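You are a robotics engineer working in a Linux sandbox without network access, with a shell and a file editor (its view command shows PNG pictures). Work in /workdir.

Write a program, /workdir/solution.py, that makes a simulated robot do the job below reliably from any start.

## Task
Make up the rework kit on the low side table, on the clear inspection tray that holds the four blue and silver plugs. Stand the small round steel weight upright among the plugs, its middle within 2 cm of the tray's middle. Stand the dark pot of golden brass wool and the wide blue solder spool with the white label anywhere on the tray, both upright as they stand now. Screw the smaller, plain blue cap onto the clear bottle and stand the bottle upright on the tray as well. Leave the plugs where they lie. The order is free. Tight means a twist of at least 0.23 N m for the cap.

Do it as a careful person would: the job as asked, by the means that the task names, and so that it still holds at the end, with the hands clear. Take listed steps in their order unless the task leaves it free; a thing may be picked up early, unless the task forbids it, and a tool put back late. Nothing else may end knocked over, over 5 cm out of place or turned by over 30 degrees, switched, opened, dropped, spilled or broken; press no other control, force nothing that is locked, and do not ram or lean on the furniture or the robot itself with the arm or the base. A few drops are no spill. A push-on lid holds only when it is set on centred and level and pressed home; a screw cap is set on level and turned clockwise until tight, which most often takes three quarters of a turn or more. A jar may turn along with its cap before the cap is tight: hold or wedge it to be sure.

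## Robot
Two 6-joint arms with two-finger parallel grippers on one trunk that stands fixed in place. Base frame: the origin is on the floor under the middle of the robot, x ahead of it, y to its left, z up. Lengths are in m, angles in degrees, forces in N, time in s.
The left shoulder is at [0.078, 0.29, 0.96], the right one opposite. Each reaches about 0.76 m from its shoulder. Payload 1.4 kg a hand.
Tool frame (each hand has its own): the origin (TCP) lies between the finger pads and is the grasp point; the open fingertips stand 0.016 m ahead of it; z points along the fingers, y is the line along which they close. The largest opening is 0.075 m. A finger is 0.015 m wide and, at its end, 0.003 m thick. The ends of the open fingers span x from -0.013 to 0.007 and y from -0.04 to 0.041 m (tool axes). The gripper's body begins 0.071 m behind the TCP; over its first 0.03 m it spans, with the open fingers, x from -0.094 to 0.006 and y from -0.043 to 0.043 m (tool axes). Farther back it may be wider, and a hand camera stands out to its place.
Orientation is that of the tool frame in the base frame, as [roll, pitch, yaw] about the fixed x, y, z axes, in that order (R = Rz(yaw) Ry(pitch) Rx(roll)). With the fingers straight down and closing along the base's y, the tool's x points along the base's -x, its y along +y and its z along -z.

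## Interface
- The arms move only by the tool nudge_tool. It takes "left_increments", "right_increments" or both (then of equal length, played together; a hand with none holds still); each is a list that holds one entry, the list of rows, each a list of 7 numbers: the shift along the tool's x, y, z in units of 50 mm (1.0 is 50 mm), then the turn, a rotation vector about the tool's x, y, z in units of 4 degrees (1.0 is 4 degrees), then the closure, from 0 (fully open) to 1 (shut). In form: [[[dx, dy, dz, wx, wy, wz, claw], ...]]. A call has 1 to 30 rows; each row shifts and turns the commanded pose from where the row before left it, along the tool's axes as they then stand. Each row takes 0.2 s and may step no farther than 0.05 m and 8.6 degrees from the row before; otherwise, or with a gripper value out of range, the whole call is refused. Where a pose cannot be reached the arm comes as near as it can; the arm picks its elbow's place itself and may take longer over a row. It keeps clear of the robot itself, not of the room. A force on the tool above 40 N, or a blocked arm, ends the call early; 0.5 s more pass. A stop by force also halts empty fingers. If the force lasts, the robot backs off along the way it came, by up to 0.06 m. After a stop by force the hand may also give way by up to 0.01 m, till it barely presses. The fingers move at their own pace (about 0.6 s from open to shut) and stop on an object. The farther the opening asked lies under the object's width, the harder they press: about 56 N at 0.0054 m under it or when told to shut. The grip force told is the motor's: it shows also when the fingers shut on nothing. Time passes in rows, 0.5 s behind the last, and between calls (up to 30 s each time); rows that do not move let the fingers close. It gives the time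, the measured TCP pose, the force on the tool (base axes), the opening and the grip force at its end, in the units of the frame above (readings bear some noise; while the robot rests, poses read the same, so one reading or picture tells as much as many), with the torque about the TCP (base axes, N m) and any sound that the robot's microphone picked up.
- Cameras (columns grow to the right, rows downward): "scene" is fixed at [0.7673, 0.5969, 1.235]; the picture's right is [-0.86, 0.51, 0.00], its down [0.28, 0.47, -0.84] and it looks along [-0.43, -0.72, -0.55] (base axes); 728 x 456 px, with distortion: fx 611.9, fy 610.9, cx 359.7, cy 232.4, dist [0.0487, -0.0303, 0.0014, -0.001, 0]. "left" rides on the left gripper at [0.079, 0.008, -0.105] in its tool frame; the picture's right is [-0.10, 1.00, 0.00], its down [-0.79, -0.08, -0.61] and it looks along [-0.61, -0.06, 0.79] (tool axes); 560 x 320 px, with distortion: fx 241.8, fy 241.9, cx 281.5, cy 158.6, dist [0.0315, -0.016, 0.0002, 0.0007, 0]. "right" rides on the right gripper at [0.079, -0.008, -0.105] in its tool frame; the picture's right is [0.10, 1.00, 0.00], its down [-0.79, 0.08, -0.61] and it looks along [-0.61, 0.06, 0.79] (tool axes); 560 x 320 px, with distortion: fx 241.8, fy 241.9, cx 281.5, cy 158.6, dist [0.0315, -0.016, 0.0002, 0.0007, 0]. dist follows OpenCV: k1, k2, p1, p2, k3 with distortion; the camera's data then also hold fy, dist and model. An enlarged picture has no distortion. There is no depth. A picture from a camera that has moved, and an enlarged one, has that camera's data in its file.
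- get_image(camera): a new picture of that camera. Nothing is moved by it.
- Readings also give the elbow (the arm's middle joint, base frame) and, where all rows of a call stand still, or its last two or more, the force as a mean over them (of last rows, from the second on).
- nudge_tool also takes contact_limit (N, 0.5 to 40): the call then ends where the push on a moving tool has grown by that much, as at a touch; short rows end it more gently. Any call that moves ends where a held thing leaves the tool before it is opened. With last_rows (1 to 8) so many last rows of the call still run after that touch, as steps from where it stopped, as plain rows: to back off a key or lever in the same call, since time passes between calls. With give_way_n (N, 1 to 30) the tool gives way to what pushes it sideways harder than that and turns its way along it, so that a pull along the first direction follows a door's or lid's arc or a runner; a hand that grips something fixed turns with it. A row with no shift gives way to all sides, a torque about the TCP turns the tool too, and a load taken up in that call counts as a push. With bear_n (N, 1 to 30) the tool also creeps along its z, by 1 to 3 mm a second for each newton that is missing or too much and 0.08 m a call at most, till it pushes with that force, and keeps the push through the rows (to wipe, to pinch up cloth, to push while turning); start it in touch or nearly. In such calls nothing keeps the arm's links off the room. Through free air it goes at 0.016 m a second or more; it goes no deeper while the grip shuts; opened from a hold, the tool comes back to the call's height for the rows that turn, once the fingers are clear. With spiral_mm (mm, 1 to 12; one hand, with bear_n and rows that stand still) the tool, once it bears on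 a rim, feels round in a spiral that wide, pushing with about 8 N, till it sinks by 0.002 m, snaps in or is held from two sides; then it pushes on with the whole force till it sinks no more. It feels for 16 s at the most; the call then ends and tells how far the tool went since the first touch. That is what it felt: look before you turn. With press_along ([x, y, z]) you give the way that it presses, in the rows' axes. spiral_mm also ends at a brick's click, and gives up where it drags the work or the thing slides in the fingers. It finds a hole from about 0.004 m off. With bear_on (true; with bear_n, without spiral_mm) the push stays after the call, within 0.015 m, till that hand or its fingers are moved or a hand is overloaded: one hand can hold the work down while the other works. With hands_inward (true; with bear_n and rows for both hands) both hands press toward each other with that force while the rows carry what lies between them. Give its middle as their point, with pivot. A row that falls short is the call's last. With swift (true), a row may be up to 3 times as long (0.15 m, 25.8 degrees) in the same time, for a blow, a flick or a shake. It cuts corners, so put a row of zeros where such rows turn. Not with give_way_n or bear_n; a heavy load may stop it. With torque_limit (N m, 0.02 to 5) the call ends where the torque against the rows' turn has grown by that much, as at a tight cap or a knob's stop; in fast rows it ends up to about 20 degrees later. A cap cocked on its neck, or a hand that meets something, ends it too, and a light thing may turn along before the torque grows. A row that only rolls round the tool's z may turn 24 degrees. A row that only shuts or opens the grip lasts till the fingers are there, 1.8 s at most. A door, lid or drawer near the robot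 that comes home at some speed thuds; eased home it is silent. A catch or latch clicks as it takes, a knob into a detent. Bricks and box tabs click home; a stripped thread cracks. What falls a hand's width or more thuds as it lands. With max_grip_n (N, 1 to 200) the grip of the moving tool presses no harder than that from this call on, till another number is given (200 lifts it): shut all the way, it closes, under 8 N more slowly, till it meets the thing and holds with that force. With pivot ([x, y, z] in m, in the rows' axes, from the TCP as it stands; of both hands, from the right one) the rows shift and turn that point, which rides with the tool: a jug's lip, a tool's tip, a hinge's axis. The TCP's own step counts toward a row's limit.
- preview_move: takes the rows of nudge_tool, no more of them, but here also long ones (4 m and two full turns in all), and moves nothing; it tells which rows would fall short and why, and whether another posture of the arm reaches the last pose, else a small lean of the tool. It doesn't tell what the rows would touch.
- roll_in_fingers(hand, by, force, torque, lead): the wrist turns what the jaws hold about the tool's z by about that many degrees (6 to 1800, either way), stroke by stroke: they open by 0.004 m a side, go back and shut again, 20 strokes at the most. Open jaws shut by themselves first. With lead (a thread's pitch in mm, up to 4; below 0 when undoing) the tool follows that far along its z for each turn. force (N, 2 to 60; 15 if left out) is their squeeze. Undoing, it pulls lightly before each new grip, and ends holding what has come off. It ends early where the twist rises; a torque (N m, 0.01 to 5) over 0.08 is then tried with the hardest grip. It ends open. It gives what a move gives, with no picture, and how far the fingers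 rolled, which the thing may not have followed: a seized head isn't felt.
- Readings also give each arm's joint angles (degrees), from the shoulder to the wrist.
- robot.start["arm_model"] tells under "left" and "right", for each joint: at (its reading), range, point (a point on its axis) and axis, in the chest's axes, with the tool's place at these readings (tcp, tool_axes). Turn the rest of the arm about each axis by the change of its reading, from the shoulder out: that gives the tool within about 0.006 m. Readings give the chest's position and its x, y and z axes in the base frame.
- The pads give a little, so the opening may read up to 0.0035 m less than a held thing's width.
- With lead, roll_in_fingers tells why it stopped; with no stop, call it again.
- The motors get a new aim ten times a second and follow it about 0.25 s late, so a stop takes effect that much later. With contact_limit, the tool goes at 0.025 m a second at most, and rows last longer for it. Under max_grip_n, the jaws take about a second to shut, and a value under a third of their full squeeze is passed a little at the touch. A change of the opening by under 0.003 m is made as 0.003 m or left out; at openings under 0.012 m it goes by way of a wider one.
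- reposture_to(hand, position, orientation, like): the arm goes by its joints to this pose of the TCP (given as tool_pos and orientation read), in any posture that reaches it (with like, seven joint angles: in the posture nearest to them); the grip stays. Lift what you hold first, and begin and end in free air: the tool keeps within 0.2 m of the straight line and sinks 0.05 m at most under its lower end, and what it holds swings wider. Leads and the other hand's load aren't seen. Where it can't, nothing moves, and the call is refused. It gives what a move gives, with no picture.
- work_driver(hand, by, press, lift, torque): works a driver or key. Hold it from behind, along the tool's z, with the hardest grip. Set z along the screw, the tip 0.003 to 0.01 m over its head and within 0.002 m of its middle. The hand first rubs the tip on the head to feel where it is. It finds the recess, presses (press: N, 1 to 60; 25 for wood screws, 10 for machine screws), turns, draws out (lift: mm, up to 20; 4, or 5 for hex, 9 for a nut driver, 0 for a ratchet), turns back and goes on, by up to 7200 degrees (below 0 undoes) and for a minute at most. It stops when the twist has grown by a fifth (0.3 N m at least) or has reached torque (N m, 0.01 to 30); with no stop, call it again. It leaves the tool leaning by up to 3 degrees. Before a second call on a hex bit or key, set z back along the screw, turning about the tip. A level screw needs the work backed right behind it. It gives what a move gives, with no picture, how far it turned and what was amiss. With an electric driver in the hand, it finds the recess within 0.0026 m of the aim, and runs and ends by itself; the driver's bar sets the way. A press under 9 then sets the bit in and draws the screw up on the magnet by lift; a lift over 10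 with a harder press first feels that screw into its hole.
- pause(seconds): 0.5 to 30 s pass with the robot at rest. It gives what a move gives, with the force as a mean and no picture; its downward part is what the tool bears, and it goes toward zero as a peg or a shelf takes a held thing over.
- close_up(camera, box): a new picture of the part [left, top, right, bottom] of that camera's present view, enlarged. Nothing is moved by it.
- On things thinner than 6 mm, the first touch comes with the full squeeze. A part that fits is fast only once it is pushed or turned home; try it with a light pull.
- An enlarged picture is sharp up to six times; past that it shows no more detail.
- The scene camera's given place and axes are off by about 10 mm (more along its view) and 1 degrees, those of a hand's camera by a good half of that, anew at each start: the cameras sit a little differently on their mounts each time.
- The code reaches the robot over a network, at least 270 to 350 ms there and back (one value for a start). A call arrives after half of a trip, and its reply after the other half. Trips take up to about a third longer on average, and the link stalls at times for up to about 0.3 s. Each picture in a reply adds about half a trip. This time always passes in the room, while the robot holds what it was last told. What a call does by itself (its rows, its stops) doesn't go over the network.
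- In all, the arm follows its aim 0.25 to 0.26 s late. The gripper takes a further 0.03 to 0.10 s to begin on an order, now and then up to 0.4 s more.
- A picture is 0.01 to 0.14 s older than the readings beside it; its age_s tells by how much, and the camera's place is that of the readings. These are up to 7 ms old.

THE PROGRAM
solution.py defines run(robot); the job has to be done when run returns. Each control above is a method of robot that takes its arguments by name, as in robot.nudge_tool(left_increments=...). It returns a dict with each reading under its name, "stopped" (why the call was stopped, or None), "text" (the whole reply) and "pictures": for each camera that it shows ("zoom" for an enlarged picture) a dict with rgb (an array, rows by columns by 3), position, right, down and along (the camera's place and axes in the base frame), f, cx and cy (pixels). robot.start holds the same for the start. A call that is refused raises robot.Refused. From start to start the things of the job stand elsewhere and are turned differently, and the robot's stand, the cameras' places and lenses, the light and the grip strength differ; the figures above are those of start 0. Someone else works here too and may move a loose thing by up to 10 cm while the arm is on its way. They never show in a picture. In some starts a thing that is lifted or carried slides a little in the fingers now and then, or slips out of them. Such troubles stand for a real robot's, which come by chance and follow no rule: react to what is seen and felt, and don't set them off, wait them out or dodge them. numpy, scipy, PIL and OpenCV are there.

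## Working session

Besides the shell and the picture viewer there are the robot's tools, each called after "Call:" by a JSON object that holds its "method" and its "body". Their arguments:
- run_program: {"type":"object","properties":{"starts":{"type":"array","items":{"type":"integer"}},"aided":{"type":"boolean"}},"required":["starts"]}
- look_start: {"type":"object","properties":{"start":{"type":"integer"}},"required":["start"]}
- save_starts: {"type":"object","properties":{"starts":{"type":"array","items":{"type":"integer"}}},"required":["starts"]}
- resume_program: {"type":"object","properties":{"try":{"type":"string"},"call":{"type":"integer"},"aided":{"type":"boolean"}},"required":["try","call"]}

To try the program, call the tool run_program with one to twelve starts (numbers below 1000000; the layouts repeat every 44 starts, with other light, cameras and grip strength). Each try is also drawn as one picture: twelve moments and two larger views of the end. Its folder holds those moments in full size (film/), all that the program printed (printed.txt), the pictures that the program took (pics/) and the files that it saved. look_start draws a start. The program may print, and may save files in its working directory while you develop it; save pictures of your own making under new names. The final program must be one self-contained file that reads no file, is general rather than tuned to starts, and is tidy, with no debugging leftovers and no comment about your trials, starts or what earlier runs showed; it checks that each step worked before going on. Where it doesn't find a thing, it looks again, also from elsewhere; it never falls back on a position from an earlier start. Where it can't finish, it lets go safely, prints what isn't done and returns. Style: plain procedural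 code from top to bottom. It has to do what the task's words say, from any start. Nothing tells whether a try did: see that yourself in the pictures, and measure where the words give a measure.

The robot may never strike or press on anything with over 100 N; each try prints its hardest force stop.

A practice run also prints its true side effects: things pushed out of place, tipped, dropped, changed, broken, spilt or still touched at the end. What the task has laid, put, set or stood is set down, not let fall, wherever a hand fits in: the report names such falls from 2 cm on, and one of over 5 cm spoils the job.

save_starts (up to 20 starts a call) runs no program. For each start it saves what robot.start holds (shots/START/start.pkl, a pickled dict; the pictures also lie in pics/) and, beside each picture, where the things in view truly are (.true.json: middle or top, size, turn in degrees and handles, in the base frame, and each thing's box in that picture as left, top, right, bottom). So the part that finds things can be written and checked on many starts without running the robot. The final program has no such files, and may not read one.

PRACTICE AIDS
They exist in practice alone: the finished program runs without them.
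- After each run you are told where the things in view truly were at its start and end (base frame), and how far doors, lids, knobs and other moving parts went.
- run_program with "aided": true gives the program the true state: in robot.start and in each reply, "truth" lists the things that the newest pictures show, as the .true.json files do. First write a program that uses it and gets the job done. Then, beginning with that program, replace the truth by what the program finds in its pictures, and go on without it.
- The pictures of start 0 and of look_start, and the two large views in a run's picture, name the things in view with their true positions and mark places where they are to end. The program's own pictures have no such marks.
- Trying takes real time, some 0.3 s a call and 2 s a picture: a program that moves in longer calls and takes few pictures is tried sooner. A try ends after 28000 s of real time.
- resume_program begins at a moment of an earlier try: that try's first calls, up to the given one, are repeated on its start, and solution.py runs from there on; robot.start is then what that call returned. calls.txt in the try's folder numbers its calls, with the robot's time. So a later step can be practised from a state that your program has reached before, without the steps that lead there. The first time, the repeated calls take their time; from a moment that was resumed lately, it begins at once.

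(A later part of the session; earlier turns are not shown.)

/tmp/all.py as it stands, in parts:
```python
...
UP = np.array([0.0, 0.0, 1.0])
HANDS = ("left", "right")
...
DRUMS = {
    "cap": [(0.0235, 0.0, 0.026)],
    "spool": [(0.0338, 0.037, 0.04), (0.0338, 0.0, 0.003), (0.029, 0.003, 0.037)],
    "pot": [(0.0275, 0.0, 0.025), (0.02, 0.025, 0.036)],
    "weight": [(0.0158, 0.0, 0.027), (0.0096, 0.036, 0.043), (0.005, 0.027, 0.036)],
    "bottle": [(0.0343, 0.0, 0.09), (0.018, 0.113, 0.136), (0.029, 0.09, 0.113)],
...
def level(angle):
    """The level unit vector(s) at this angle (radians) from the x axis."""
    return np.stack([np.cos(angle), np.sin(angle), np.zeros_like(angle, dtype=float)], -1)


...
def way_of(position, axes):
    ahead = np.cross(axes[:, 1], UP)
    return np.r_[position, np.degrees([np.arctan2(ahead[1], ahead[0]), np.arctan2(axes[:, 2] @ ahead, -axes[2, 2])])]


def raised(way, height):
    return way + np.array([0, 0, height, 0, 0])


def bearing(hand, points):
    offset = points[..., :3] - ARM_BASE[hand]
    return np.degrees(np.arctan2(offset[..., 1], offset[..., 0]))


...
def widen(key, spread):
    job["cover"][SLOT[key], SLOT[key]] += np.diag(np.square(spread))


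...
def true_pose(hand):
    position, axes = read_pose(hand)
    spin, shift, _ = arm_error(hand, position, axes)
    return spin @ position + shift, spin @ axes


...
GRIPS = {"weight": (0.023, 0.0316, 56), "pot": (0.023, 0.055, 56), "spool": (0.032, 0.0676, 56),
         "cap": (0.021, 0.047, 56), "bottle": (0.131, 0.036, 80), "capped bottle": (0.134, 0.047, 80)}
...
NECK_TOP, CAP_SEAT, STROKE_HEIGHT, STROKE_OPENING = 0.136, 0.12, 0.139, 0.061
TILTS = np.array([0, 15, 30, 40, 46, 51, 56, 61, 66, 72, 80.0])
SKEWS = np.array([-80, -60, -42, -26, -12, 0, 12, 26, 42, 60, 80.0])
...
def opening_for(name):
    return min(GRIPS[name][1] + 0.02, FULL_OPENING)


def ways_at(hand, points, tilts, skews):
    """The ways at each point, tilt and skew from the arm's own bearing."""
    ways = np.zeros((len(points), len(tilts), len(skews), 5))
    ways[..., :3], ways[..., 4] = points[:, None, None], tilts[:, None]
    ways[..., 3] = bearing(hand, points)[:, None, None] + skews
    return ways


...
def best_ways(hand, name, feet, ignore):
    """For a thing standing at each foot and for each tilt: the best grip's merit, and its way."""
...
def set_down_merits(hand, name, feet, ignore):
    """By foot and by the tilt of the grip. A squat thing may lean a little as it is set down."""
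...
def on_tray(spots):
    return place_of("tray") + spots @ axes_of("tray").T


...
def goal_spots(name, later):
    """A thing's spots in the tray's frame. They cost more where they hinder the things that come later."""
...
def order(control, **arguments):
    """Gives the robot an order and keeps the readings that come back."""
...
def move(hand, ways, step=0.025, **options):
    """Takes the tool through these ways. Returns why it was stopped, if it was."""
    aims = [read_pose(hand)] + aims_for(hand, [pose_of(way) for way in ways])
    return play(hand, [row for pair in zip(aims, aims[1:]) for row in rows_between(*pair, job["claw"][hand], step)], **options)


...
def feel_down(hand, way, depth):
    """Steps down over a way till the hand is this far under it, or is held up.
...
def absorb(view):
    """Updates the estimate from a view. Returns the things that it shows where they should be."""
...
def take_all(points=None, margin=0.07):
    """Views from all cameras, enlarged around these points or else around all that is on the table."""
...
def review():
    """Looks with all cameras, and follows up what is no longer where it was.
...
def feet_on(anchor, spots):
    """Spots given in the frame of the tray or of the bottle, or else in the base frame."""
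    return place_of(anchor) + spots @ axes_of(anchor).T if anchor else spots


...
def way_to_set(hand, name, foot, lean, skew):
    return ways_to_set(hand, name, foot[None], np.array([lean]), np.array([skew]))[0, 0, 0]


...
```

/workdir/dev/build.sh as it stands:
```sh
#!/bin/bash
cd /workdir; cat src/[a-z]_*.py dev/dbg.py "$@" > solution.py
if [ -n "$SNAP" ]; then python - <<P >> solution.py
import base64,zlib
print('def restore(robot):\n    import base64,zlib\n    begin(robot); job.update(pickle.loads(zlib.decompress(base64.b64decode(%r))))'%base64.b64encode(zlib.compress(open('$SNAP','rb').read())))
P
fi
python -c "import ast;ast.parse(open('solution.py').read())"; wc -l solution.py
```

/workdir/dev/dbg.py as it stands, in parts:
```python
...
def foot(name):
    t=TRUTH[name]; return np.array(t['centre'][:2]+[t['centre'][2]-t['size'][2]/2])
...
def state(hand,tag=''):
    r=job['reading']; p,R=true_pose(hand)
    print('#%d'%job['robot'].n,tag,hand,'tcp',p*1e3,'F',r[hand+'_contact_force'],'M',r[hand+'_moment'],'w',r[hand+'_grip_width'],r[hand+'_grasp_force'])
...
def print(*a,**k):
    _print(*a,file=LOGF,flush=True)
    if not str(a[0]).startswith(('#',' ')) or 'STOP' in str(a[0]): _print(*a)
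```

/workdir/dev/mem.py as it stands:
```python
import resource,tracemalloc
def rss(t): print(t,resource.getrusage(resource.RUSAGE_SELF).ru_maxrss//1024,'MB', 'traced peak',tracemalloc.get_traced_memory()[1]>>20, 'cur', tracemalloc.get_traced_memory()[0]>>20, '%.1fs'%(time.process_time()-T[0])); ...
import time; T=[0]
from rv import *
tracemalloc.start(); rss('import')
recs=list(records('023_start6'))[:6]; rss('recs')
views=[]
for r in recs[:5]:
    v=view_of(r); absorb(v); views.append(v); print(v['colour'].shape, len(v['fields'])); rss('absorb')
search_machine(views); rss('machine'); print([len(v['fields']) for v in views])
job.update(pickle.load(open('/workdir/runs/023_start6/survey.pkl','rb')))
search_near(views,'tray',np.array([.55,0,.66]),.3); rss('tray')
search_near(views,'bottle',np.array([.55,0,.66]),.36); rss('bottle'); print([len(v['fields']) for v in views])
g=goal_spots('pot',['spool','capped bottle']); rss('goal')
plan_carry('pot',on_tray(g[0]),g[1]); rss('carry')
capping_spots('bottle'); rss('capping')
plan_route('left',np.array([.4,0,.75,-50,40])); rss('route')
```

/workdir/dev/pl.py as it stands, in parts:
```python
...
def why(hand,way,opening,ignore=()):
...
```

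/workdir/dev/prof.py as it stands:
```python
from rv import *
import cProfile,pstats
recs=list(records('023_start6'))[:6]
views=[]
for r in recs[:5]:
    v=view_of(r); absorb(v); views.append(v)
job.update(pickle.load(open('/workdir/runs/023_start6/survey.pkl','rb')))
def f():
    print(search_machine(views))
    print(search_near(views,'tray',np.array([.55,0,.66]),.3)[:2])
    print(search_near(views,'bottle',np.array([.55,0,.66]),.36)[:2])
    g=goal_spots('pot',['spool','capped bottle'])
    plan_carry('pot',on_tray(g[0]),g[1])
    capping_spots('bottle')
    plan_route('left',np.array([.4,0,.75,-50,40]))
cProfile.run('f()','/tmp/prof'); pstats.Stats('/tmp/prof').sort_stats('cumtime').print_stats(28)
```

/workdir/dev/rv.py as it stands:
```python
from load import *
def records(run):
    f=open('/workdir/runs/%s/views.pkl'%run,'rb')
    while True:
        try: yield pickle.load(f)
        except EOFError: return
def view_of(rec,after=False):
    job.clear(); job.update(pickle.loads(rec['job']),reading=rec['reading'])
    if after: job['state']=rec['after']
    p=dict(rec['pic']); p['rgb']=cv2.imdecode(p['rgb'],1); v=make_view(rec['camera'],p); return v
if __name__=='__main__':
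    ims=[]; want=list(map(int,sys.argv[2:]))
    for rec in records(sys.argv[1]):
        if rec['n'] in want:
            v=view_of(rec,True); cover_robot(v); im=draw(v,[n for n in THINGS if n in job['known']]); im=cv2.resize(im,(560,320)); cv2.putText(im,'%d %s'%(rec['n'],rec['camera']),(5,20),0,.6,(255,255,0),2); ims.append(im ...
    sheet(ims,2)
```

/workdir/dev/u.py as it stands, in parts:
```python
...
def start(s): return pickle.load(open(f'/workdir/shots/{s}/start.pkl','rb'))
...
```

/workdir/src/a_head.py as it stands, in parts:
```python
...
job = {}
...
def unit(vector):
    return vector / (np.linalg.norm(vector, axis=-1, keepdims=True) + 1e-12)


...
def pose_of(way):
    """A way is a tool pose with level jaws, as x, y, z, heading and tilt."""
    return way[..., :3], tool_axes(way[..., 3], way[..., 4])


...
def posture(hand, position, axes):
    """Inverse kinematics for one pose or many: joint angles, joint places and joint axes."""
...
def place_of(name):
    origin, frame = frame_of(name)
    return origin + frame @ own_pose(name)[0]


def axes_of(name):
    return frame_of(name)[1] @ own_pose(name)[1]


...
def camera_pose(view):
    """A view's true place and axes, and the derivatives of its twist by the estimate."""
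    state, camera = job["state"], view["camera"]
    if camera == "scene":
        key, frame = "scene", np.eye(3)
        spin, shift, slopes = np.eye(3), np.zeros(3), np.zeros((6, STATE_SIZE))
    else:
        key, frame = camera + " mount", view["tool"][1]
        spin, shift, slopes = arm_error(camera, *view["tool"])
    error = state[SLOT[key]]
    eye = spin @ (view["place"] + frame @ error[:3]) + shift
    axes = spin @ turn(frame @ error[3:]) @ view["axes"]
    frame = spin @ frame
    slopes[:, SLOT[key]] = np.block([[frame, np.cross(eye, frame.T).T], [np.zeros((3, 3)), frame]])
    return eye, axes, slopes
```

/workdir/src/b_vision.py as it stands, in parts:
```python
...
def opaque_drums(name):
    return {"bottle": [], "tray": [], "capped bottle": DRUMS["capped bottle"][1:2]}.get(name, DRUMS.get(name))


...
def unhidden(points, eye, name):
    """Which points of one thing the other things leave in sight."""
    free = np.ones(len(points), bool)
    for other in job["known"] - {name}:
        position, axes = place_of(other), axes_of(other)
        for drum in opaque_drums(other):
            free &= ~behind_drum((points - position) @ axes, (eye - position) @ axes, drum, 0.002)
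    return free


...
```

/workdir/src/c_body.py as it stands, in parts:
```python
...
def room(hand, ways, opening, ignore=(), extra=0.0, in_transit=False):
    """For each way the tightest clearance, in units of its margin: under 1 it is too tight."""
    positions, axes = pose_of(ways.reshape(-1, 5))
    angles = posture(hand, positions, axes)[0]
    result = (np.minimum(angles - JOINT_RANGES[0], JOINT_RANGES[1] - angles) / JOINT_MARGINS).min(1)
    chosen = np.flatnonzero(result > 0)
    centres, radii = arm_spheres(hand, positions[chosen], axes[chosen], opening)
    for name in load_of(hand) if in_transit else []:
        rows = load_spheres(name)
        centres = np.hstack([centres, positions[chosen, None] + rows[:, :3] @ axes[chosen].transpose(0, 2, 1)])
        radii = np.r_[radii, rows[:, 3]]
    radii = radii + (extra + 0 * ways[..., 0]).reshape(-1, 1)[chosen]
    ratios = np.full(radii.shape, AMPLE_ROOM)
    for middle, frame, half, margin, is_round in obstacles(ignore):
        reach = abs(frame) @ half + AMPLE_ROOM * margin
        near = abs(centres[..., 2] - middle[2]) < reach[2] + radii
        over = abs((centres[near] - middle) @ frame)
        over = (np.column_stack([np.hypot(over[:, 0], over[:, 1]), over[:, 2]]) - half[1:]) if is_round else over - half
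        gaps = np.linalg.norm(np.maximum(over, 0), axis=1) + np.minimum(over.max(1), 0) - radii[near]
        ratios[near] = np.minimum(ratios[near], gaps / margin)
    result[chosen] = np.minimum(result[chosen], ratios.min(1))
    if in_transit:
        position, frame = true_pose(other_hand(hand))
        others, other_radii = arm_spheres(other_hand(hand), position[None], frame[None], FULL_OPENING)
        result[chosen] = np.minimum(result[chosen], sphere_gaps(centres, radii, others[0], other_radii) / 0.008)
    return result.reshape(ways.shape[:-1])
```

```bash
cd /workdir && python - <<'E'
p='src/c_body.py'; s=open(p).read()
s=s.replace('''    positions, axes = pose_of(ways.reshape(-1, 5))
    angles = posture(hand, positions, axes)[0]
''','''    if len(ways) > 1 and ways.size > 5 * 600:
        halves = zip(np.array_split(ways, 2), np.array_split(extra + 0 * ways[..., 0], 2))
        return np.concatenate([room(hand, half, opening, ignore, more, in_transit) for half, more in halves])
    positions, axes = pose_of(ways.reshape(-1, 5))
    angles = posture(hand, positions, axes)[0]
''')
open(p,'w').write(s)
p='src/a_head.py'; s=open(p).read()
s=s.replace('''    state, camera = job["state"], view["camera"]
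    if camera == "scene":''','''    state, camera = job["state"], view["camera"]
    if np.array_equal(state, view.get("posed by")):
        return view["pose"]
    if camera == "scene":''')
s=s.replace('''    return eye, axes, slopes
''','''    view["posed by"], view["pose"] = state.copy(), (eye, axes, slopes)
    return view["pose"]
''')
open(p,'w').write(s)
p='src/b_vision.py'; s=open(p).read()
s=s.replace('''    free = np.ones(len(points), bool)
    for other in job["known"] - {name}:
        position, axes = place_of(other), axes_of(other)
        for drum in opaque_drums(other):
''','''    free, rays = np.ones(len(points), bool), unit(points - eye)
    for other in job["known"] - {name, "tray", "bottle"}:
        position, axes = place_of(other), axes_of(other)
        for drum in opaque_drums(other):
            middle = position + axes[:, 2] * drum[1] - eye
            if middle @ middle - (rays @ middle).max(initial=0) ** 2 > 0.06 ** 2:
                continue
''')
open(p,'w').write(s)
p='dev/load.py'; s=open(p).read()
s=s.replace("def tw(","""_mv=make_view
def make_view(camera,picture):
    v=_mv(camera,picture); rgb=picture['rgb']
    if 'dist' in picture:
        f=picture['f']; rgb=cv2.undistort(rgb,np.array([[f,0,picture['cx']],[0,picture['fy'],picture['cy']],[0,0,1]]),np.array(picture['dist'],float),None,np.array([[f,0,picture['cx']],[0,f,picture['cy']],[0,0,1]]))
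    v['colour']=rgb*(170/max(np.percentile(rgb.mean(2),90),60)); return v
def tw(""")
open(p,'w').write(s)
E
cd dev; export OMP_NUM_THREADS=1 OPENBLAS_NUM_THREADS=1; python mem.py; python prof.py | cut -c1-140 | grep -v "^$" | head -22
```

```text
import 77 MB traced peak 0 cur 0 0.2s
recs 97 MB traced peak 14 cur 0 0.0s
(318, 560, 3) 1
absorb 139 MB traced peak 35 cur 10 0.2s
(318, 560, 3) 1
absorb 148 MB traced peak 44 cur 19 0.2s
(453, 728, 3) 1
absorb 182 MB traced peak 75 cur 36 0.1s
(318, 560, 3) 1
absorb 182 MB traced peak 70 cur 45 0.2s
(318, 560, 3) 1
absorb 183 MB traced peak 80 cur 54 0.2s
machine 195 MB traced peak 93 cur 68 8.4s
[7, 7, 6, 5, 5]
tray 206 MB traced peak 103 cur 81 6.7s
bottle 234 MB traced peak 126 cur 86 3.6s
[7, 8, 9, 6, 7]
goal 234 MB traced peak 91 cur 86 3.4s
carry 234 MB traced peak 91 cur 86 0.7s
capping 234 MB traced peak 88 cur 86 3.4s
route 234 MB traced peak 92 cur 86 0.4s
(np.float64(0.8562058084818407), array([ 0.68, -0.37,  0.  ]), np.float64(-0.7599066721758783))
(np.float64(0.7586402439670505), array([0.62, 0.03, 0.66]))
(np.float64(0.49994025372594675), array([ 0.51, -0.28,  0.66]))
Sun Dec 27 20:21:04 2026    /tmp/prof
         7793241 function calls (7792907 primitive calls) in 16.160 seconds
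   Ordered by: cumulative time
   List reduced from 311 to 28 due to restriction <28>
   ncalls  tottime  percall  cumtime  percall filename:lineno(function)
        1    0.000    0.000   16.160   16.160 {built-in method builtins.exec}
        1    0.000    0.000   16.160   16.160 <string>:1(<module>)
        1    0.000    0.000   16.160   16.160 /workdir/dev/prof.py:8(f)
     1406    0.028    0.000    9.950    0.007 /tmp/all.py:531(joint_scores)
     7030    0.633    0.000    9.910    0.001 /tmp/all.py:516(match)
        2    0.000    0.000    6.729    3.365 /tmp/all.py:1329(search_near)
        1    0.045    0.045    4.837    4.837 /tmp/all.py:1224(search_machine)
        1    0.327    0.327    4.084    4.084 /tmp/all.py:1197(search_tray)
  503/351    1.381    0.003    3.867    0.011 /tmp/all.py:768(room)
      116    0.005    0.000    3.561    0.031 /tmp/all.py:825(column_room)
       52    0.002    0.000    2.785    0.054 /tmp/all.py:834(best_ways)
       50    0.001    0.000    2.731    0.055 /tmp/all.py:843(set_down_merits)
        1    0.003    0.003    2.645    2.645 /tmp/all.py:542(search)
     7030    0.472    0.000    2.504    0.000 /tmp/all.py:430(unhidden)
```

```bash
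cd /workdir && sed -n 118,140p runs/023_start30/calls.txt; awk '$1>=122 && $1<=150' runs/023_start30/scores.txt; cd dev; python rv.py 023_start30 124 125 126 128 129 130
```

```text
118 267.9 s nudge_tool
119 268.4 s close_up
120 270.1 s nudge_tool
121 272.2 s nudge_tool
122 274.5 s nudge_tool
123 278.7 s nudge_tool
124 279.2 s close_up
125 280.1 s close_up
126 280.7 s close_up
127 284.3 s nudge_tool
128 284.7 s close_up
129 285.6 s close_up
130 286.3 s close_up
131 288.4 s nudge_tool
132 289.5 s nudge_tool
133 290.7 s nudge_tool
134 291.9 s nudge_tool
135 293.0 s nudge_tool
136 294.2 s nudge_tool
137 295.8 s nudge_tool
138 297.6 s nudge_tool
139 298.0 s close_up
140 298.7 s close_up
124 scene +cap:0.41/0.3 +spo:0.77/1.0 +pot:0.91/1.0 +wei:0.51/1.0 +bot:0.54/1.0 +tra:0.86/0.9
125 left +cap:0.31/0.3 +spo:0.79/1.0 +pot:0.83/0.7 +wei:0.33/1.0 +bot:0.36/1.0 +tra:0.72/0.6
126 right +cap:0.84/0.6 -spo:0.00/0.0 +pot:0.93/1.0 -wei:0.02/0.0 +bot:0.79/0.8 +tra:0.66/0.4
128 scene -cap:0.21/0.2 -spo:0.00/0.0 -pot:0.00/0.0 -wei:0.00/0.0 +bot:0.30/0.3 -tra:0.00/0.0
129 left +cap:0.37/0.3 +spo:0.91/0.6 -pot:0.00/0.0 -wei:0.00/0.0 +bot:0.50/0.6 -tra:0.04/0.0
130 right +cap:0.56/0.6 -spo:0.29/0.2 +pot:0.74/0.5 -wei:0.00/0.0 -bot:0.18/0.1 -tra:0.30/0.2
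139 scene -cap:0.21/0.2 -spo:0.00/0.0 -pot:0.00/0.0 -wei:0.00/0.0 -bot:0.22/0.2 -tra:0.00/0.0
140 left -cap:0.36/0.2 +spo:0.91/0.6 -pot:0.00/0.0 -wei:0.00/0.0 +bot:0.42/0.4 -tra:0.04/0.0
141 right +cap:0.56/0.6 -spo:0.33/0.2 +pot:0.76/0.5 -wei:0.00/0.0 -bot:0.17/0.1 -tra:0.32/0.2
149 scene -cap:0.22/0.1 -spo:0.00/0.0 -pot:0.00/0.0 -wei:0.00/0.0 -bot:0.23/0.2 -tra:0.00/0.0
150 left +cap:0.36/0.2 +spo:0.91/0.6 -pot:0.00/0.0 -wei:0.00/0.0 +bot:0.43/0.4 -tra:0.04/0.0
```

View /tmp/a.png

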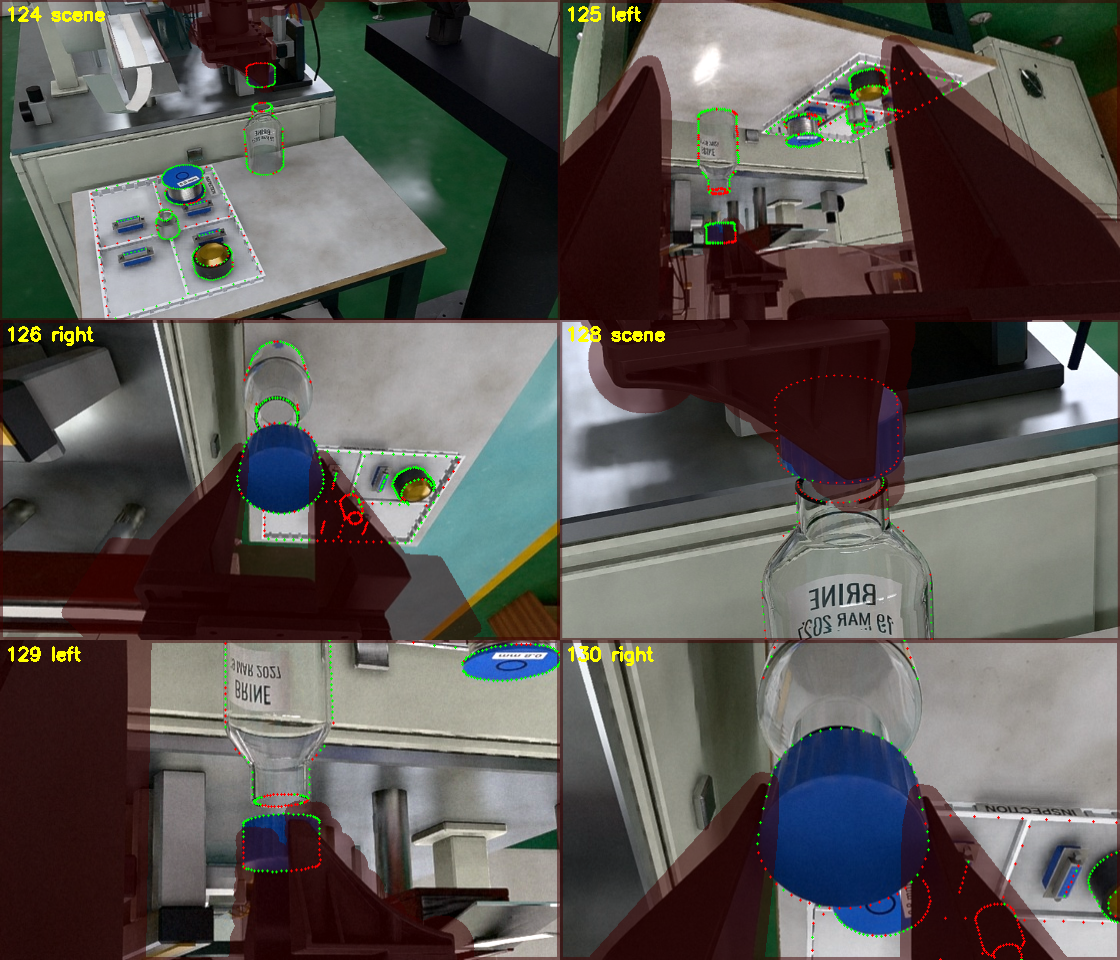

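```bash
cd /workdir/dev && cat > snap.py <<'E'
from rv import *
for r in records(sys.argv[1]):
    if r['n']==int(sys.argv[2]):
        j=pickle.loads(r['job']); j['state']=r['after']; pickle.dump(j,open('/tmp/snap.pkl','wb')); print('ok')
E
python snap.py 023_start30 130
cat > x7.py <<'E'
def shot(tag=''):
    job['robot'].close_up(camera='scene',box=[0,0,728,456]); c,b=TRUTH['cap'],TRUTH['bottle']
    print('#',tag,'rel',(foot('cap')-foot('bottle'))*1e3,'tilt',c['tilt'],'bot',b['centre'][:2],b['tilt'],'est',(place_of('cap')-place_of('bottle'))*1e3,'F',job['reading'][HAND+'_contact_force'])
def run(robot):
    global HAND
    restore(robot); hand=HAND=job['held']['cap']
    skew=way_of(*true_pose(hand)); skew=skew[3]-bearing(hand,skew)
    def way(lean=0.): return way_to_set(hand,'cap',feet_on('bottle',NECK_TOP*UP),lean,skew)
    for k in range(8):
        for v in take_all([feet_on("bottle", z * UP) for z in (0.1, 0.17)], 0.035): absorb(v)
        aside=np.r_[0.0025*level(np.array(k*np.pi/4*3)),0,0]
        above,lag=feel_down(hand,way()+aside,0.011); shot('touch %.1f %.1f'%(above*1e3,lag*1e3))
        if above>-0.007:
            t=job['reading']['time']
            order('nudge_tool',**{hand+'_increments':[[[0]*6+[1.]]*2]},bear_n=4,spiral_mm=4,press_along=(-true_pose(hand)[1][2]).tolist())
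            r=job['reading']; st=r['stopped']; print('#',st,r['time']-t,[l for l in r['text'].split('\n') if 'since the first' in l]); shot('spiral')
        move(hand,[raised(way_of(*true_pose(hand)),0.03)],0.008)
        widen("bottle", [0.002, 0.002, 0, 0, 0, 0]); widen("cap", [0.001, 0.0002, 0.001, 0.005, 0.05, 0.005]); review()
        move(hand,[raised(way(),0.01)],0.008)
E
SNAP=/tmp/snap.pkl ./build.sh dev/x7.py
```

```text
ok
1842 solution.py
```

Call:
{"method": "resume_program", "body": {"try": "023_start30", "call": 130, "aided": true}}

```text
start 30: the program ran to its end; ended at 503 s after 144 calls; force stops 0; side effects: brine bottle/cap is still touched; picture: runs/024_start30/film.png
truly, at the start (base frame, m): test weight middle [0.398, -0.015, 0.682], turned 148.0 degrees; parts tray middle [0.66, -0.122, 0.668], turned 90.0 degrees; brass wool pot middle [0.499, 0.018, 0.678], turned 139.0 degrees; solder spool middle [0.5, -0.147, 0.68], turned 180.0 degrees; brine bottle middle [0.455, -0.259, 0.728], turned -13.0 degrees; cap middle [0.4, -0.122, 0.673], turned 90.0 degrees; data plug middle [0.605, -0.162, 0.674], turned 180.0 degrees; data plug middle [0.605, -0.082, 0.674], turned 180.0 degrees; data plug middle [0.715, -0.162, 0.674], turned -180.0 degrees; data plug middle [0.715, -0.082, 0.674], turned 180.0 degrees
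truly, at the end (base frame, m): test weight middle [0.661, -0.121, 0.692], turned 84.0 degrees; parts tray middle [0.66, -0.122, 0.668], turned 90.0 degrees; brass wool pot middle [0.613, -0.027, 0.682], turned 117.0 degrees; solder spool middle [0.614, -0.222, 0.684], turned -163.0 degrees; brine bottle middle [0.458, -0.262, 0.755], turned -11.0 degrees; cap middle [0.455, -0.261, 0.82], turned 60.0 degrees; data plug middle [0.605, -0.162, 0.674], turned -180.0 degrees; data plug middle [0.605, -0.082, 0.674], turned -180.0 degrees; data plug middle [0.715, -0.162, 0.674], turned -180.0 degrees; data plug middle [0.715, -0.082, 0.674], turned -180.0 degrees
#102 STOP stopped in row 2 (right hand): it sank and bears again, or is held from two sides; the commanded pose is now the measured one
The bottle is no longer where it was.
```

```bash
cd /workdir && grep -v "review()" runs/024_start30/log.txt | cut -c1-200
```

```text
# touch -0.2 8.5 rel [  3.   0. 136.] tilt 1 bot [0.455, -0.259] 0 est [  4.3   0.4 135.8] F [2.1, 0.5, 7.4]
# None 17.400000000000034 ['the right tool went since the first touch: [0.001, -0.0003, 0.0]']
# spiral rel [  3.   0. 136.] tilt 1 bot [0.456, -0.259] 0 est [  5.   -0.4 135.8] F [3.4, 0.8, 7.1]
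# touch 0.1 8.3 rel [  0.   4. 137.] tilt 2 bot [0.456, -0.259] 0 est [  1.8   4.1 136.1] F [0.1, -1.4, 3.9]
# None 17.599999999999966 ['the right tool went since the first touch: [0.0005, 0.0, -0.0005]']
# spiral rel [  1.   4. 136.] tilt 0 bot [0.456, -0.259] 0 est [  2.3   1.7 135.2] F [2.0, 0.7, 7.3]
# touch -0.3 8.0 rel [ -1.  -4. 136.] tilt 1 bot [0.456, -0.259] 0 est [  0.5  -3.8 135.7] F [3.1, 1.0, 4.8]
# None 17.400000000000034 ['the right tool went since the first touch: [0.0004, -0.0007, -0.0002]']
# spiral rel [  0.  -3. 136.] tilt 1 bot [0.456, -0.26] 0 est [  0.7  -2.5 135.3] F [1.4, -0.9, 7.4]
# touch -0.4 7.8 rel [  0.   2. 136.] tilt 1 bot [0.456, -0.26] 0 est [  1.    2.2 135.6] F [-0.6, -0.8, 5.5]
# None 17.600000000000023 ['the right tool went since the first touch: [0.0, -0.0002, 0.0]']
# spiral rel [  0.   2. 136.] tilt 1 bot [0.456, -0.26] 0 est [  1.   -0.5 135.5] F [4.1, 2.0, 7.0]
# touch -0.3 7.2 rel [ -4.   0. 136.] tilt 1 bot [0.456, -0.26] 0 est [ -3.3   0.2 135.7] F [-1.6, -0.2, 5.4]
# None 17.700000000000045 ['the right tool went since the first touch: [0.0004, -0.0007, -0.0003]']
# spiral rel [ -5.  -1. 136.] tilt 2 bot [0.457, -0.26] 0 est [ -2.9  -0.4 134.9] F [1.4, -0.1, 7.1]
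# touch 0.5 8.7 rel [  0.  -1. 136.] tilt 1 bot [0.457, -0.26] 0 est [  2.   -0.9 136.5] F [0.3, -0.9, 3.8]
#102 STOP stopped in row 2 (right hand): it sank and bears again, or is held from two sides; the commanded pose is now the measured one
# stopped in row 2 (right hand): it sank and bears again, or is held from two sides; the commanded pose is now the measured one 10.800000000000011 ['the right tool went since the first touch: [-0.0014
# spiral rel [  0.   1. 121.] tilt 0 bot [0.456, -0.259] 0 est [ -0.3   1.6 121.4] F [0.9, -0.6, 0.7]
# touch -11.0 0.0 rel [ -2.   1. 121.] tilt 2 bot [0.458, -0.259] 2 est [  1.    3.4 125. ] F [1.8, -0.3, -0.1]
The bottle is no longer where it was.
# touch -13.5 0.0 rel [ -3.   0. 120.] tilt 3 bot [0.457, -0.262] 3 est [ -0.8  -1.  122.5] F [0.3, -0.6, -0.7]
```

```bash
cd /workdir/dev && cat > x8.py <<'E'
def shot(tag=''):
    job['robot'].close_up(camera='scene',box=[0,0,728,456]); c,b=TRUTH['cap'],TRUTH['bottle']
    print('#',tag,'rel',(np.array(c['centre'])-b['centre']+[0,0,.055])*1e3,'tilt',c['tilt'],'bot',b['centre'],b['tilt'],'est',(place_of('cap')-place_of('bottle'))*1e3,'F',job['reading'][HAND+'_contact_force'])
def run(robot):
    global HAND
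    restore(robot); hand=HAND=job['held']['cap']
    skew=way_of(*true_pose(hand)); skew=skew[3]-bearing(hand,skew)
    def way(lean=0.,ahead=0.,z=0.,aside=np.zeros(3)):
        w=way_to_set(hand,'cap',feet_on('bottle',NECK_TOP*UP)+aside,lean,skew)
        w[2]+=z-DRUMS['cap'][0][0]*abs(np.sin(np.radians(lean)))
        w[:3]+=ahead*level(np.radians(w[3])); return w
    for k in range(8):
        L=14.*(1 if k%2==0 else -1); s=-np.sign(L)
        aside=0.002*level(np.array(k*np.pi/4*3))
        move(hand,[way(L,s*.0035,.016,aside)],0.008)
        for v in take_all([feet_on("bottle", z * UP) for z in (0.1, 0.17)], 0.035): absorb(v)
        move(hand,[way(L,s*.0035,.008,aside)],0.008)
        move(hand,[way(L,s*.0035,-.0005,aside)],0.008); shot('down %d'%L)
        move(hand,[way(L,-s*.003,-.002,aside)],0.008); shot('pull')
        move(hand,[way(L/2,-s*.003,-.004,aside)],0.008); shot('half')
        move(hand,[way(0,-s*.002,-.007,aside)],0.008); shot('level')
        move(hand,[way(0,0,-.009)],0.008); shot('in')
        move(hand,[way(0,0,.03)],0.008)
        widen("bottle", [0.002, 0.002, 0, 0, 0, 0]); widen("cap", [0.001, 0.0002, 0.001, 0.005, 0.05, 0.005]); review(); shot('out')
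        if job['lost']: break
E
SNAP=/tmp/snap.pkl ./build.sh dev/x8.py
```

```text
1848 solution.py
```

Call:
{"method": "resume_program", "body": {"try": "023_start30", "call": 130, "aided": true}}

```text
start 30: the program ran to its end; ended at 439 s after 160 calls; force stops 0; side effects: brine bottle/cap is still touched; picture: runs/025_start30/film.png
truly, at the start (base frame, m): test weight middle [0.398, -0.015, 0.682], turned 148.0 degrees; parts tray middle [0.66, -0.122, 0.668], turned 90.0 degrees; brass wool pot middle [0.499, 0.018, 0.678], turned 139.0 degrees; solder spool middle [0.5, -0.147, 0.68], turned 180.0 degrees; brine bottle middle [0.455, -0.259, 0.728], turned -13.0 degrees; cap middle [0.4, -0.122, 0.673], turned 90.0 degrees; data plug middle [0.605, -0.162, 0.674], turned 180.0 degrees; data plug middle [0.605, -0.082, 0.674], turned 180.0 degrees; data plug middle [0.715, -0.162, 0.674], turned -180.0 degrees; data plug middle [0.715, -0.082, 0.674], turned 180.0 degrees
truly, at the end (base frame, m): test weight middle [0.661, -0.121, 0.692], turned 84.0 degrees; parts tray middle [0.66, -0.122, 0.668], turned 90.0 degrees; brass wool pot middle [0.613, -0.027, 0.682], turned 117.0 degrees; solder spool middle [0.614, -0.222, 0.684], turned -163.0 degrees; brine bottle middle [0.448, -0.257, 0.728], turned -10.0 degrees; cap middle [0.452, -0.256, 0.835], turned 61.0 degrees; data plug middle [0.605, -0.162, 0.674], turned -180.0 degrees; data plug middle [0.605, -0.082, 0.674], turned -180.0 degrees; data plug middle [0.715, -0.162, 0.674], turned -180.0 degrees; data plug middle [0.715, -0.082, 0.674], turned -180.0 degrees
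```

```bash
cd /workdir && grep -v "review()" runs/025_start30/log.txt | cut -c1-200
```

```text
# down 14 rel [ -5.   0. 137.] tilt 15 bot [0.455, -0.259, 0.728] 0 est [ -1.2   0.6 137.5] F [-2.2, -1.0, 1.7]
# pull rel [ -3.   1. 131.] tilt 14 bot [0.456, -0.259, 0.728] 0 est [  2.   -0.7 131.5] F [-9.2, -0.9, 1.2]
# half rel [ -1.   0. 132.] tilt 8 bot [0.46, -0.258, 0.728] 0 est [  6.1  -0.4 132.7] F [-1.2, 0.0, -0.5]
# level rel [  0.   0. 130.] tilt 1 bot [0.46, -0.258, 0.728] 0 est [  6.   -0.4 129.7] F [-9.4, -0.6, 1.1]
# in rel [ -1.   0. 125.] tilt 1 bot [0.459, -0.258, 0.728] 0 est [  4.   -0.1 125.8] F [5.5, 1.2, -0.6]
# out rel [ -4.   0. 166.] tilt 0 bot [0.458, -0.258, 0.728] 0 est [ -3.7   0.1 165.4] F [-6.1, -1.7, -2.2]
# down -14 rel [  6.   1. 136.] tilt 11 bot [0.458, -0.258, 0.728] 0 est [  3.5   1.  136.4] F [2.0, -0.6, 1.0]
# pull rel [  2.   0. 132.] tilt 11 bot [0.454, -0.258, 0.728] 0 est [ -3.6   0.4 134.7] F [9.4, 1.6, 0.3]
# half rel [  1.   1. 127.] tilt 5 bot [0.452, -0.257, 0.728] 0 est [ -5.9   1.6 127.6] F [6.2, 0.6, -0.5]
# level rel [ -1.   1. 129.] tilt 2 bot [0.452, -0.256, 0.728] 0 est [ -5.1   2.6 129.3] F [6.1, -0.5, -0.9]
# in rel [  0.   0. 129.] tilt 2 bot [0.454, -0.256, 0.728] 0 est [ -2.4  -0.1 128.4] F [-7.1, -0.3, 1.3]
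# out rel [  3.   0. 163.] tilt 2 bot [0.454, -0.256, 0.728] 0 est [  4.    0.2 162.5] F [-2.6, -0.1, -2.1]
# down 14 rel [ -8.  -1. 135.] tilt 16 bot [0.454, -0.256, 0.728] 0 est [ -3.9  -2.  135.2] F [-0.6, -0.4, 1.6]
# pull rel [ -4.  -1. 132.] tilt 16 bot [0.455, -0.256, 0.728] 0 est [  1.3  -2.7 132.5] F [-5.8, -0.5, 0.2]
# half rel [ -2.   0. 132.] tilt 9 bot [0.455, -0.257, 0.728] 0 est [  2.2  -2.7 132.5] F [-5.6, -0.3, 0.3]
# level rel [  0.   1. 130.] tilt 2 bot [0.455, -0.257, 0.728] 0 est [  2.8  -1.8 129.7] F [-6.2, -0.2, 0.4]
# in rel [  0.   0. 127.] tilt 2 bot [0.455, -0.256, 0.728] 0 est [  2.2   1.  127.7] F [7.4, 0.2, -1.7]
# out rel [ -3.  -1. 162.] tilt 2 bot [0.455, -0.256, 0.728] 0 est [ -1.9  -0.1 161.8] F [4.8, 1.7, -2.3]
# down -14 rel [  8.   1. 135.] tilt 12 bot [0.455, -0.256, 0.728] 0 est [  5.9   1.7 135.8] F [1.6, 0.5, 2.7]
# pull rel [  5.   0. 134.] tilt 12 bot [0.453, -0.256, 0.728] 0 est [  0.8   0.5 135.2] F [8.2, 0.1, -0.7]
# half rel [  3.   0. 135.] tilt 4 bot [0.452, -0.256, 0.728] 0 est [ -0.3   1.8 135. ] F [6.5, -0.4, 1.3]
# level rel [  0.   0. 137.] tilt 2 bot [0.453, -0.256, 0.728] 0 est [  0.1   1.7 136.3] F [6.0, -1.1, 4.5]
# in rel [  0.   0. 137.] tilt 2 bot [0.453, -0.256, 0.728] 0 est [ -0.2  -0.3 135.2] F [2.3, 0.9, 9.8]
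# out rel [ -2.  -1. 144.] tilt 1 bot [0.452, -0.256, 0.728] 0 est [ -1.7  -0.4 144.4] F [0.4, 0.5, -2.4]
# down 14 rel [ -9.  -1. 134.] tilt 16 bot [0.452, -0.256, 0.728] 0 est [ -5.6  -0.4 134.6] F [2.9, 0.6, 2.5]
# pull rel [ -7.   0. 134.] tilt 15 bot [0.454, -0.256, 0.728] 0 est [ -2.   -1.5 133.9] F [-6.4, 0.1, 0.4]
# half rel [ -4.   0. 134.] tilt 9 bot [0.455, -0.256, 0.728] 0 est [  0.6  -0.6 134.3] F [-4.7, -0.6, 2.5]
# level rel [ -3.   0. 136.] tilt 2 bot [0.455, -0.256, 0.728] 0 est [  0.8  -0.2 135.3] F [-6.1, 0.0, 4.7]
# in rel [ -3.   0. 136.] tilt 2 bot [0.456, -0.256, 0.728] 0 est [  1.1  -0.5 134.8] F [-5.8, -0.8, 8.1]
# out rel [ -4.   2. 147.] tilt 1 bot [0.455, -0.256, 0.728] 0 est [ -3.2   2.7 146.6] F [2.4, 1.7, -3.5]
# down -14 rel [  8.  -1. 135.] tilt 12 bot [0.455, -0.256, 0.728] 0 est [  6.   -2.1 135.2] F [10.5, 1.2, 1.3]
# pull rel [  5.   0. 134.] tilt 12 bot [0.451, -0.257, 0.728] 0 est [ -1.5   0.  134.6] F [7.6, 1.0, 1.5]
# half rel [  3.   0. 135.] tilt 5 bot [0.451, -0.257, 0.728] 0 est [ -1.3  -0.  134.9] F [10.4, 0.6, 1.5]
# level rel [  2.   0. 136.] tilt 2 bot [0.451, -0.257, 0.728] 0 est [ -1.2  -0.7 135.9] F [5.4, 1.0, 5.4]
# in rel [  2.   0. 136.] tilt 1 bot [0.451, -0.257, 0.728] 0 est [ -1.4  -0.3 134.4] F [-7.8, -1.3, 9.7]
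# out rel [  3.  -1. 145.] tilt 1 bot [0.451, -0.257, 0.728] 0 est [  3.8  -0.7 145.3] F [-2.0, -0.2, -1.5]
# down 14 rel [ -5.   3. 138.] tilt 16 bot [0.451, -0.257, 0.728] 0 est [ -1.8   3.6 138.4] F [-2.9, -1.8, 3.4]
# pull rel [ -4.   0. 131.] tilt 14 bot [0.453, -0.255, 0.728] 0 est [  1.6   1.5 131.5] F [-3.6, -1.1, 0.7]
# half rel [ -2.   0. 130.] tilt 8 bot [0.453, -0.255, 0.728] 0 est [  2.4   1.6 129.7] F [-6.4, -0.6, -0.1]
# level rel [  0.   1. 130.] tilt 1 bot [0.453, -0.255, 0.728] 0 est [  2.8   1.9 129.8] F [-5.4, -1.5, 0.3]
# in rel [ -1.   0. 127.] tilt 1 bot [0.453, -0.255, 0.728] 0 est [  1.5   1.5 127.2] F [0.3, 0.5, 1.4]
# out rel [ -1.   0. 162.] tilt 0 bot [0.451, -0.255, 0.728] 0 est [ -1.    0.5 162.1] F [2.1, 0.0, -2.1]
# down -14 rel [  5.  -2. 137.] tilt 13 bot [0.451, -0.255, 0.728] 0 est [  2.3  -2.6 137.9] F [-4.7, -0.3, 1.5]
# pull rel [  3.   0. 129.] tilt 13 bot [0.447, -0.257, 0.728] 0 est [ -4.5   0.1 130.6] F [-1.0, -0.3, -0.2]
# half rel [  1.   0. 131.] tilt 6 bot [0.447, -0.257, 0.728] 0 est [ -4.4  -0.8 131.4] F [6.9, 0.4, -2.1]
# level rel [  0.   0. 129.] tilt 0 bot [0.447, -0.257, 0.728] 0 est [ -3.3  -1.4 129.1] F [4.8, 0.1, -1.4]
# in rel [  0.   0. 129.] tilt 0 bot [0.448, -0.257, 0.728] 0 est [ -1.9  -0.5 128.5] F [-5.0, -1.1, 0.3]
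# out rel [  4.   1. 162.] tilt 1 bot [0.448, -0.257, 0.728] 0 est [  5.    1.4 161.4] F [1.9, 0.7, -1.8]
```

```bash
cd /workdir && awk '$1>=162 && $1<=187' runs/023_start6/scores.txt; cd dev; python rv.py 023_start6 162 163 164 166 170 178 180 185
```

```text
162 scene +spo:0.81/1.0 +pot:0.90/1.0 +wei:0.48/1.0 -Cbo:0.49/1.0 +tra:0.86/0.9
163 left -spo:0.00/0.0 -pot:0.00/0.0 -wei:0.00/0.0 -Cbo:0.28/0.5 -tra:0.00/0.0
164 right +spo:0.85/0.8 +pot:0.83/1.0 -wei:0.17/0.2 +Cbo:0.64/0.6 +tra:0.37/0.3
166 left -spo:0.00/0.0 -pot:0.00/0.0 -wei:0.00/0.0 -Cbo:0.39/0.6 -tra:0.00/0.0
171 left -spo:0.00/0.0 -pot:0.00/0.0 -wei:0.00/0.0 -Cbo:0.34/0.6 -tra:0.00/0.0
176 scene +spo:0.81/1.0 +pot:0.90/1.0 +wei:0.44/1.0 -Cbo:0.41/0.6 +tra:0.87/0.9
177 left -spo:0.00/0.0 -pot:0.00/0.0 -wei:0.00/0.0 -Cbo:0.28/0.5 -tra:0.00/0.0
178 right -spo:0.00/0.0 -pot:0.00/0.0 -wei:0.00/0.0 +Cbo:0.85/0.6 -tra:0.10/0.1
180 right -spo:0.00/0.0 -pot:0.00/0.0 -wei:0.00/0.0 +Cbo:0.78/0.6 -tra:0.11/0.1
185 right -spo:0.00/0.0 -pot:0.00/0.0 -wei:0.00/0.0 +Cbo:0.87/0.6 -tra:0.04/0.0
```

View /tmp/a.png

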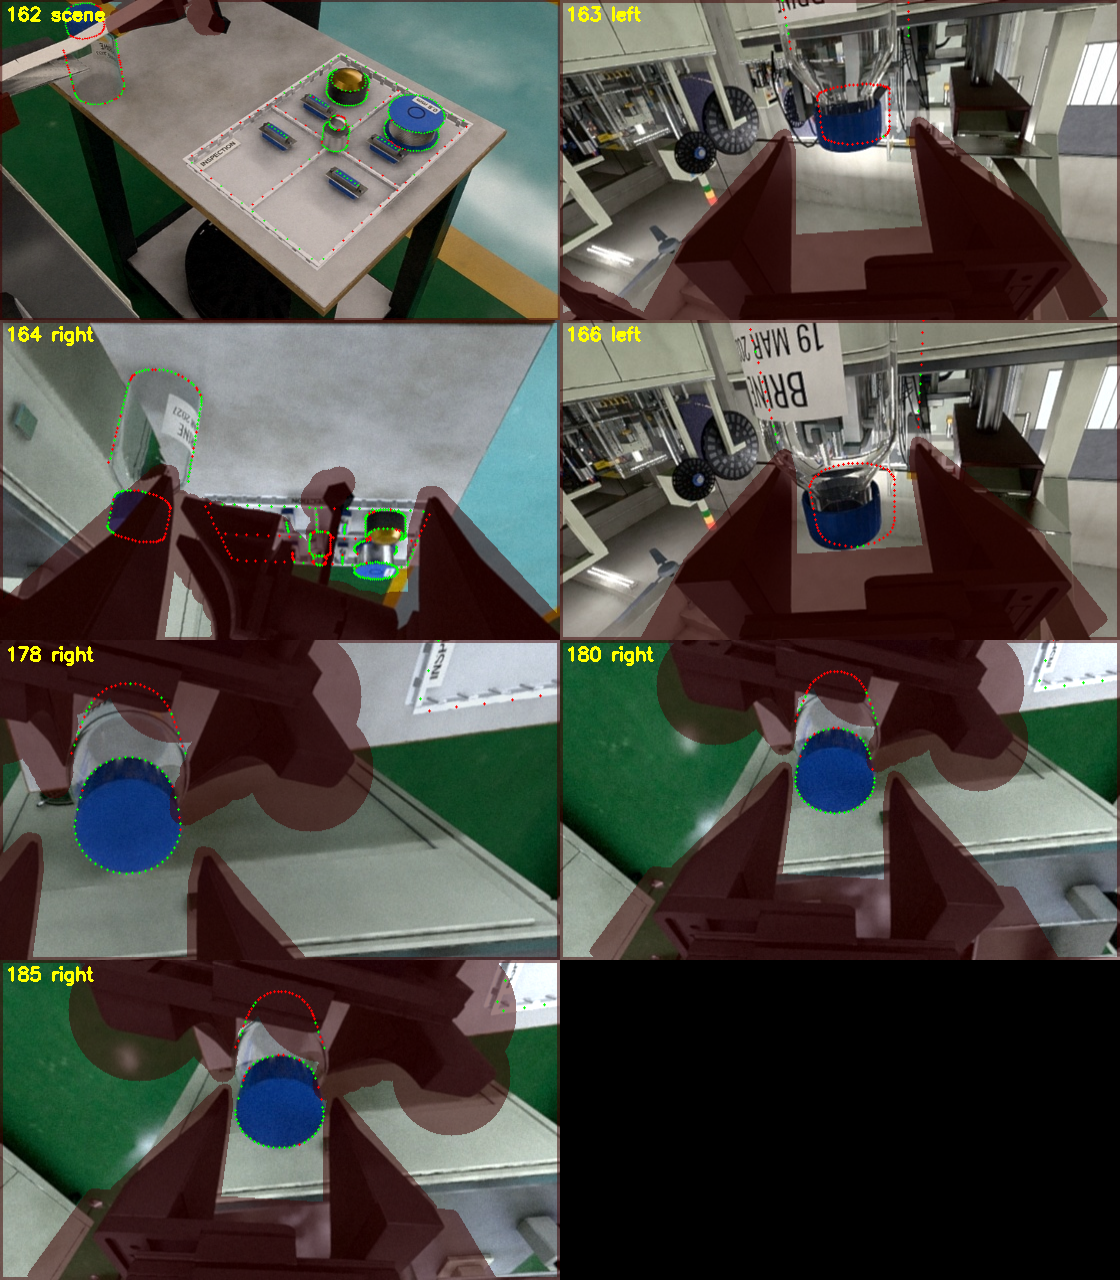

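```bash
cd /workdir/dev && export OMP_NUM_THREADS=1 OPENBLAS_NUM_THREADS=1 && cat > p7.py <<'E'
from pl import *
def live(run,f='survey'):
    s=int(run.split('start')[1])%44; d=start(s); job.clear(); job.update(pickle.load(open('/workdir/runs/%s/%s.pkl'%(run,f),'rb')),reading={k:v for k,v in d.items() if k!='pictures'})
if __name__=='__main__':
  for run in sys.argv[1:]:
    live(run); print(run, place_of('weight'), place_of('tray'), job['machine'][0])
    for hand in HANDS:
        print(hand,'pick',best_ways(hand,'weight',place_of('weight')[None],('weight',))[0][0])
        g=on_tray(goal_spots('weight',[])[0])
        print(hand,'put',set_down_merits(hand,'weight',g,('weight',)).max(0))
        w=ways_at(hand,g[:1]+GRIPS['weight'][0]*UP,TILTS[3:8],SKEWS[2:-2])[0]
        for row in w: print('  ',row[0,4],' '.join('%-14s'%why(hand,x,opening_for('weight'),('weight',)) for x in row))
E
python p7.py 023_start16 023_start24
```

```text
023_start16 [0.48 0.03 0.66] [ 0.66 -0.08  0.66] [ 0.47 -0.4   0.  ]
left pick [1.97 2.42 2.35 2.22 2.1  2.07 1.55 -inf -inf -inf -inf]
left put [-inf -inf -inf -inf -inf -inf -inf -inf -inf -inf -inf]
   40.0 0.0:J3         0.0:J3         0.0:J3         0.0:J3         0.0:J3         0.0:J3         0.0:J3        
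   46.0 0.0:J3         0.0:J3         0.0:J3         0.0:J3         -0.3:o29/s-15  -0.5:o29/s-15  -0.5:o29/s-14 
   51.0 0.0:J3         0.0:J3         0.0:J3         0.0:J3         -1.3:o29/s-15  -2.1:o29/s-15  -2.1:o29/s-14 
   56.0 -0.6:o23/s-16  0.0:J3         -0.6:o22/s-15  -0.6:o22/s-14  -0.5:o31/s-15  -3.9:o31/s-17  -2.3:o31/s-16 
   61.0 -2.3:o23/s-16  -1.4:o17/s-17  -4.5:o22/s-15  -3.9:o22/s-14  -0.4:o31/s-15  -2.9:o31/s-15  -2.2:o31/s-16 
right pick [-inf 2.42 2.35 2.3  2.19 2.07 1.55 -inf -inf -inf -inf]
right put [-inf -inf -inf -inf -inf -inf -inf -inf -inf -inf -inf]
   40.0 0.0:J3         0.6:o13/s-4    0.4:o13/s-4    -0.0:o13/s-4   -0.6:o13/s-4   -1.1:o13/s-4   -1.5:o13/s-4  
   46.0 -0.0:o29/s-15  -0.5:o29/s-15  -0.5:o29/s-14  0.7:o13/s-1    0.3:o13/s-1    -0.7:o14/s-4   -1.3:o14/s-4  
   51.0 -0.8:o29/s-15  -2.1:o29/s-15  -2.1:o29/s-14  0.9:o29/s-14   0.5:o13/s-1    0.1:o13/s-1    -0.9:o14/s-4  
   56.0 -0.0:o31/s-15  -3.9:o31/s-17  -2.9:o31/s-16  1.5:o29/s-14   -0.6:o22/s-15  -0.6:o22/s-14  -0.4:o14/s-4  
   61.0 -0.1:o30/s-17  -2.9:o31/s-15  -2.3:o31/s-16  0.6:o0/s-17    -3.7:o22/s-15  -4.1:o22/s-14  -1.4:o17/s-16 
023_start24 [ 0.34 -0.09  0.66] [0.62 0.04 0.66] [ 0.68 -0.18  0.  ]
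left pick [2.31 2.42 2.35 2.3  2.27 2.25 1.87 -inf -inf -inf -inf]
left put [-inf -inf -inf -inf -inf -inf -inf -inf -inf -inf -inf]
   40.0 -0.2:o13/s-4   -0.3:o13/s-1   -0.4:o13/s-1   -0.5:o13/s-1   -0.3:o14/s-2   -0.3:o14/s-2   -0.1:o14/s-2  
   46.0 0.6:o12/s-5    0.6:o13/s-1    0.5:o13/s-2    0.3:o14/s-2    0.3:o14/s-2    0.6:o14/s-2    0.8:o14/s-2   
   51.0 1.4:o12/s-5    1.4:o13/s-1    1.1:o13/s-2    0.9:o13/s-2    1.0:o14/s-2    1.3:o14/s-2    -0.1:o33/s-17 
   56.0 -0.3:o23/s-17  -0.8:o23/s-17  -0.8:o23/s-17  -0.7:o23/s-16  1.8:o14/s-2    -0.7:o22/s-15  -1.3:o32/s-17 
   61.0 -1.6:o17/s-17  -5.0:o18/s-15  -4.4:o18/s-14  -1.6:o17/s-16  -1.6:o17/s-16  -4.6:o22/s-15  -2.2:o22/s-14 
right pick [2.5  2.42 2.35 2.3  2.1  1.96 1.65 -inf -inf -inf -inf]
right put [-inf -inf -inf -inf -inf -inf -inf -inf -inf -inf -inf]
   40.0 -0.4:o13/s-1   -0.2:o14/s-1   -0.3:o14/s-2   -0.6:o14/s-2   -0.9:o14/s-2   -1.1:o14/s-2   -1.2:o14/s-1  
   46.0 0.0:J3         0.5:o14/s-2    0.3:o14/s-2    0.1:o14/s-2    -0.5:o29/s-15  -0.7:o14/s-2   -1.0:o14/s-2  
   51.0 0.0:J3         1.2:o14/s-2    -0.7:o33/s-17  -1.2:o33/s-16  -2.0:o29/s-15  -2.0:o29/s-15  -0.8:o29/s-14 
   56.0 0.8:J3         -0.8:o22/s-16  -1.9:o32/s-17  -1.9:o32/s-16  -2.2:o31/s-17  -3.8:o31/s-16  -1.0:o6/s-2   
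   61.0 -1.6:o17/s-16  -3.4:o22/s-16  -1.7:o32/s-17  -2.2:o32/s-16  -2.1:o31/s-17  -2.3:o31/s-17  -1.5:o22/s-15 
```

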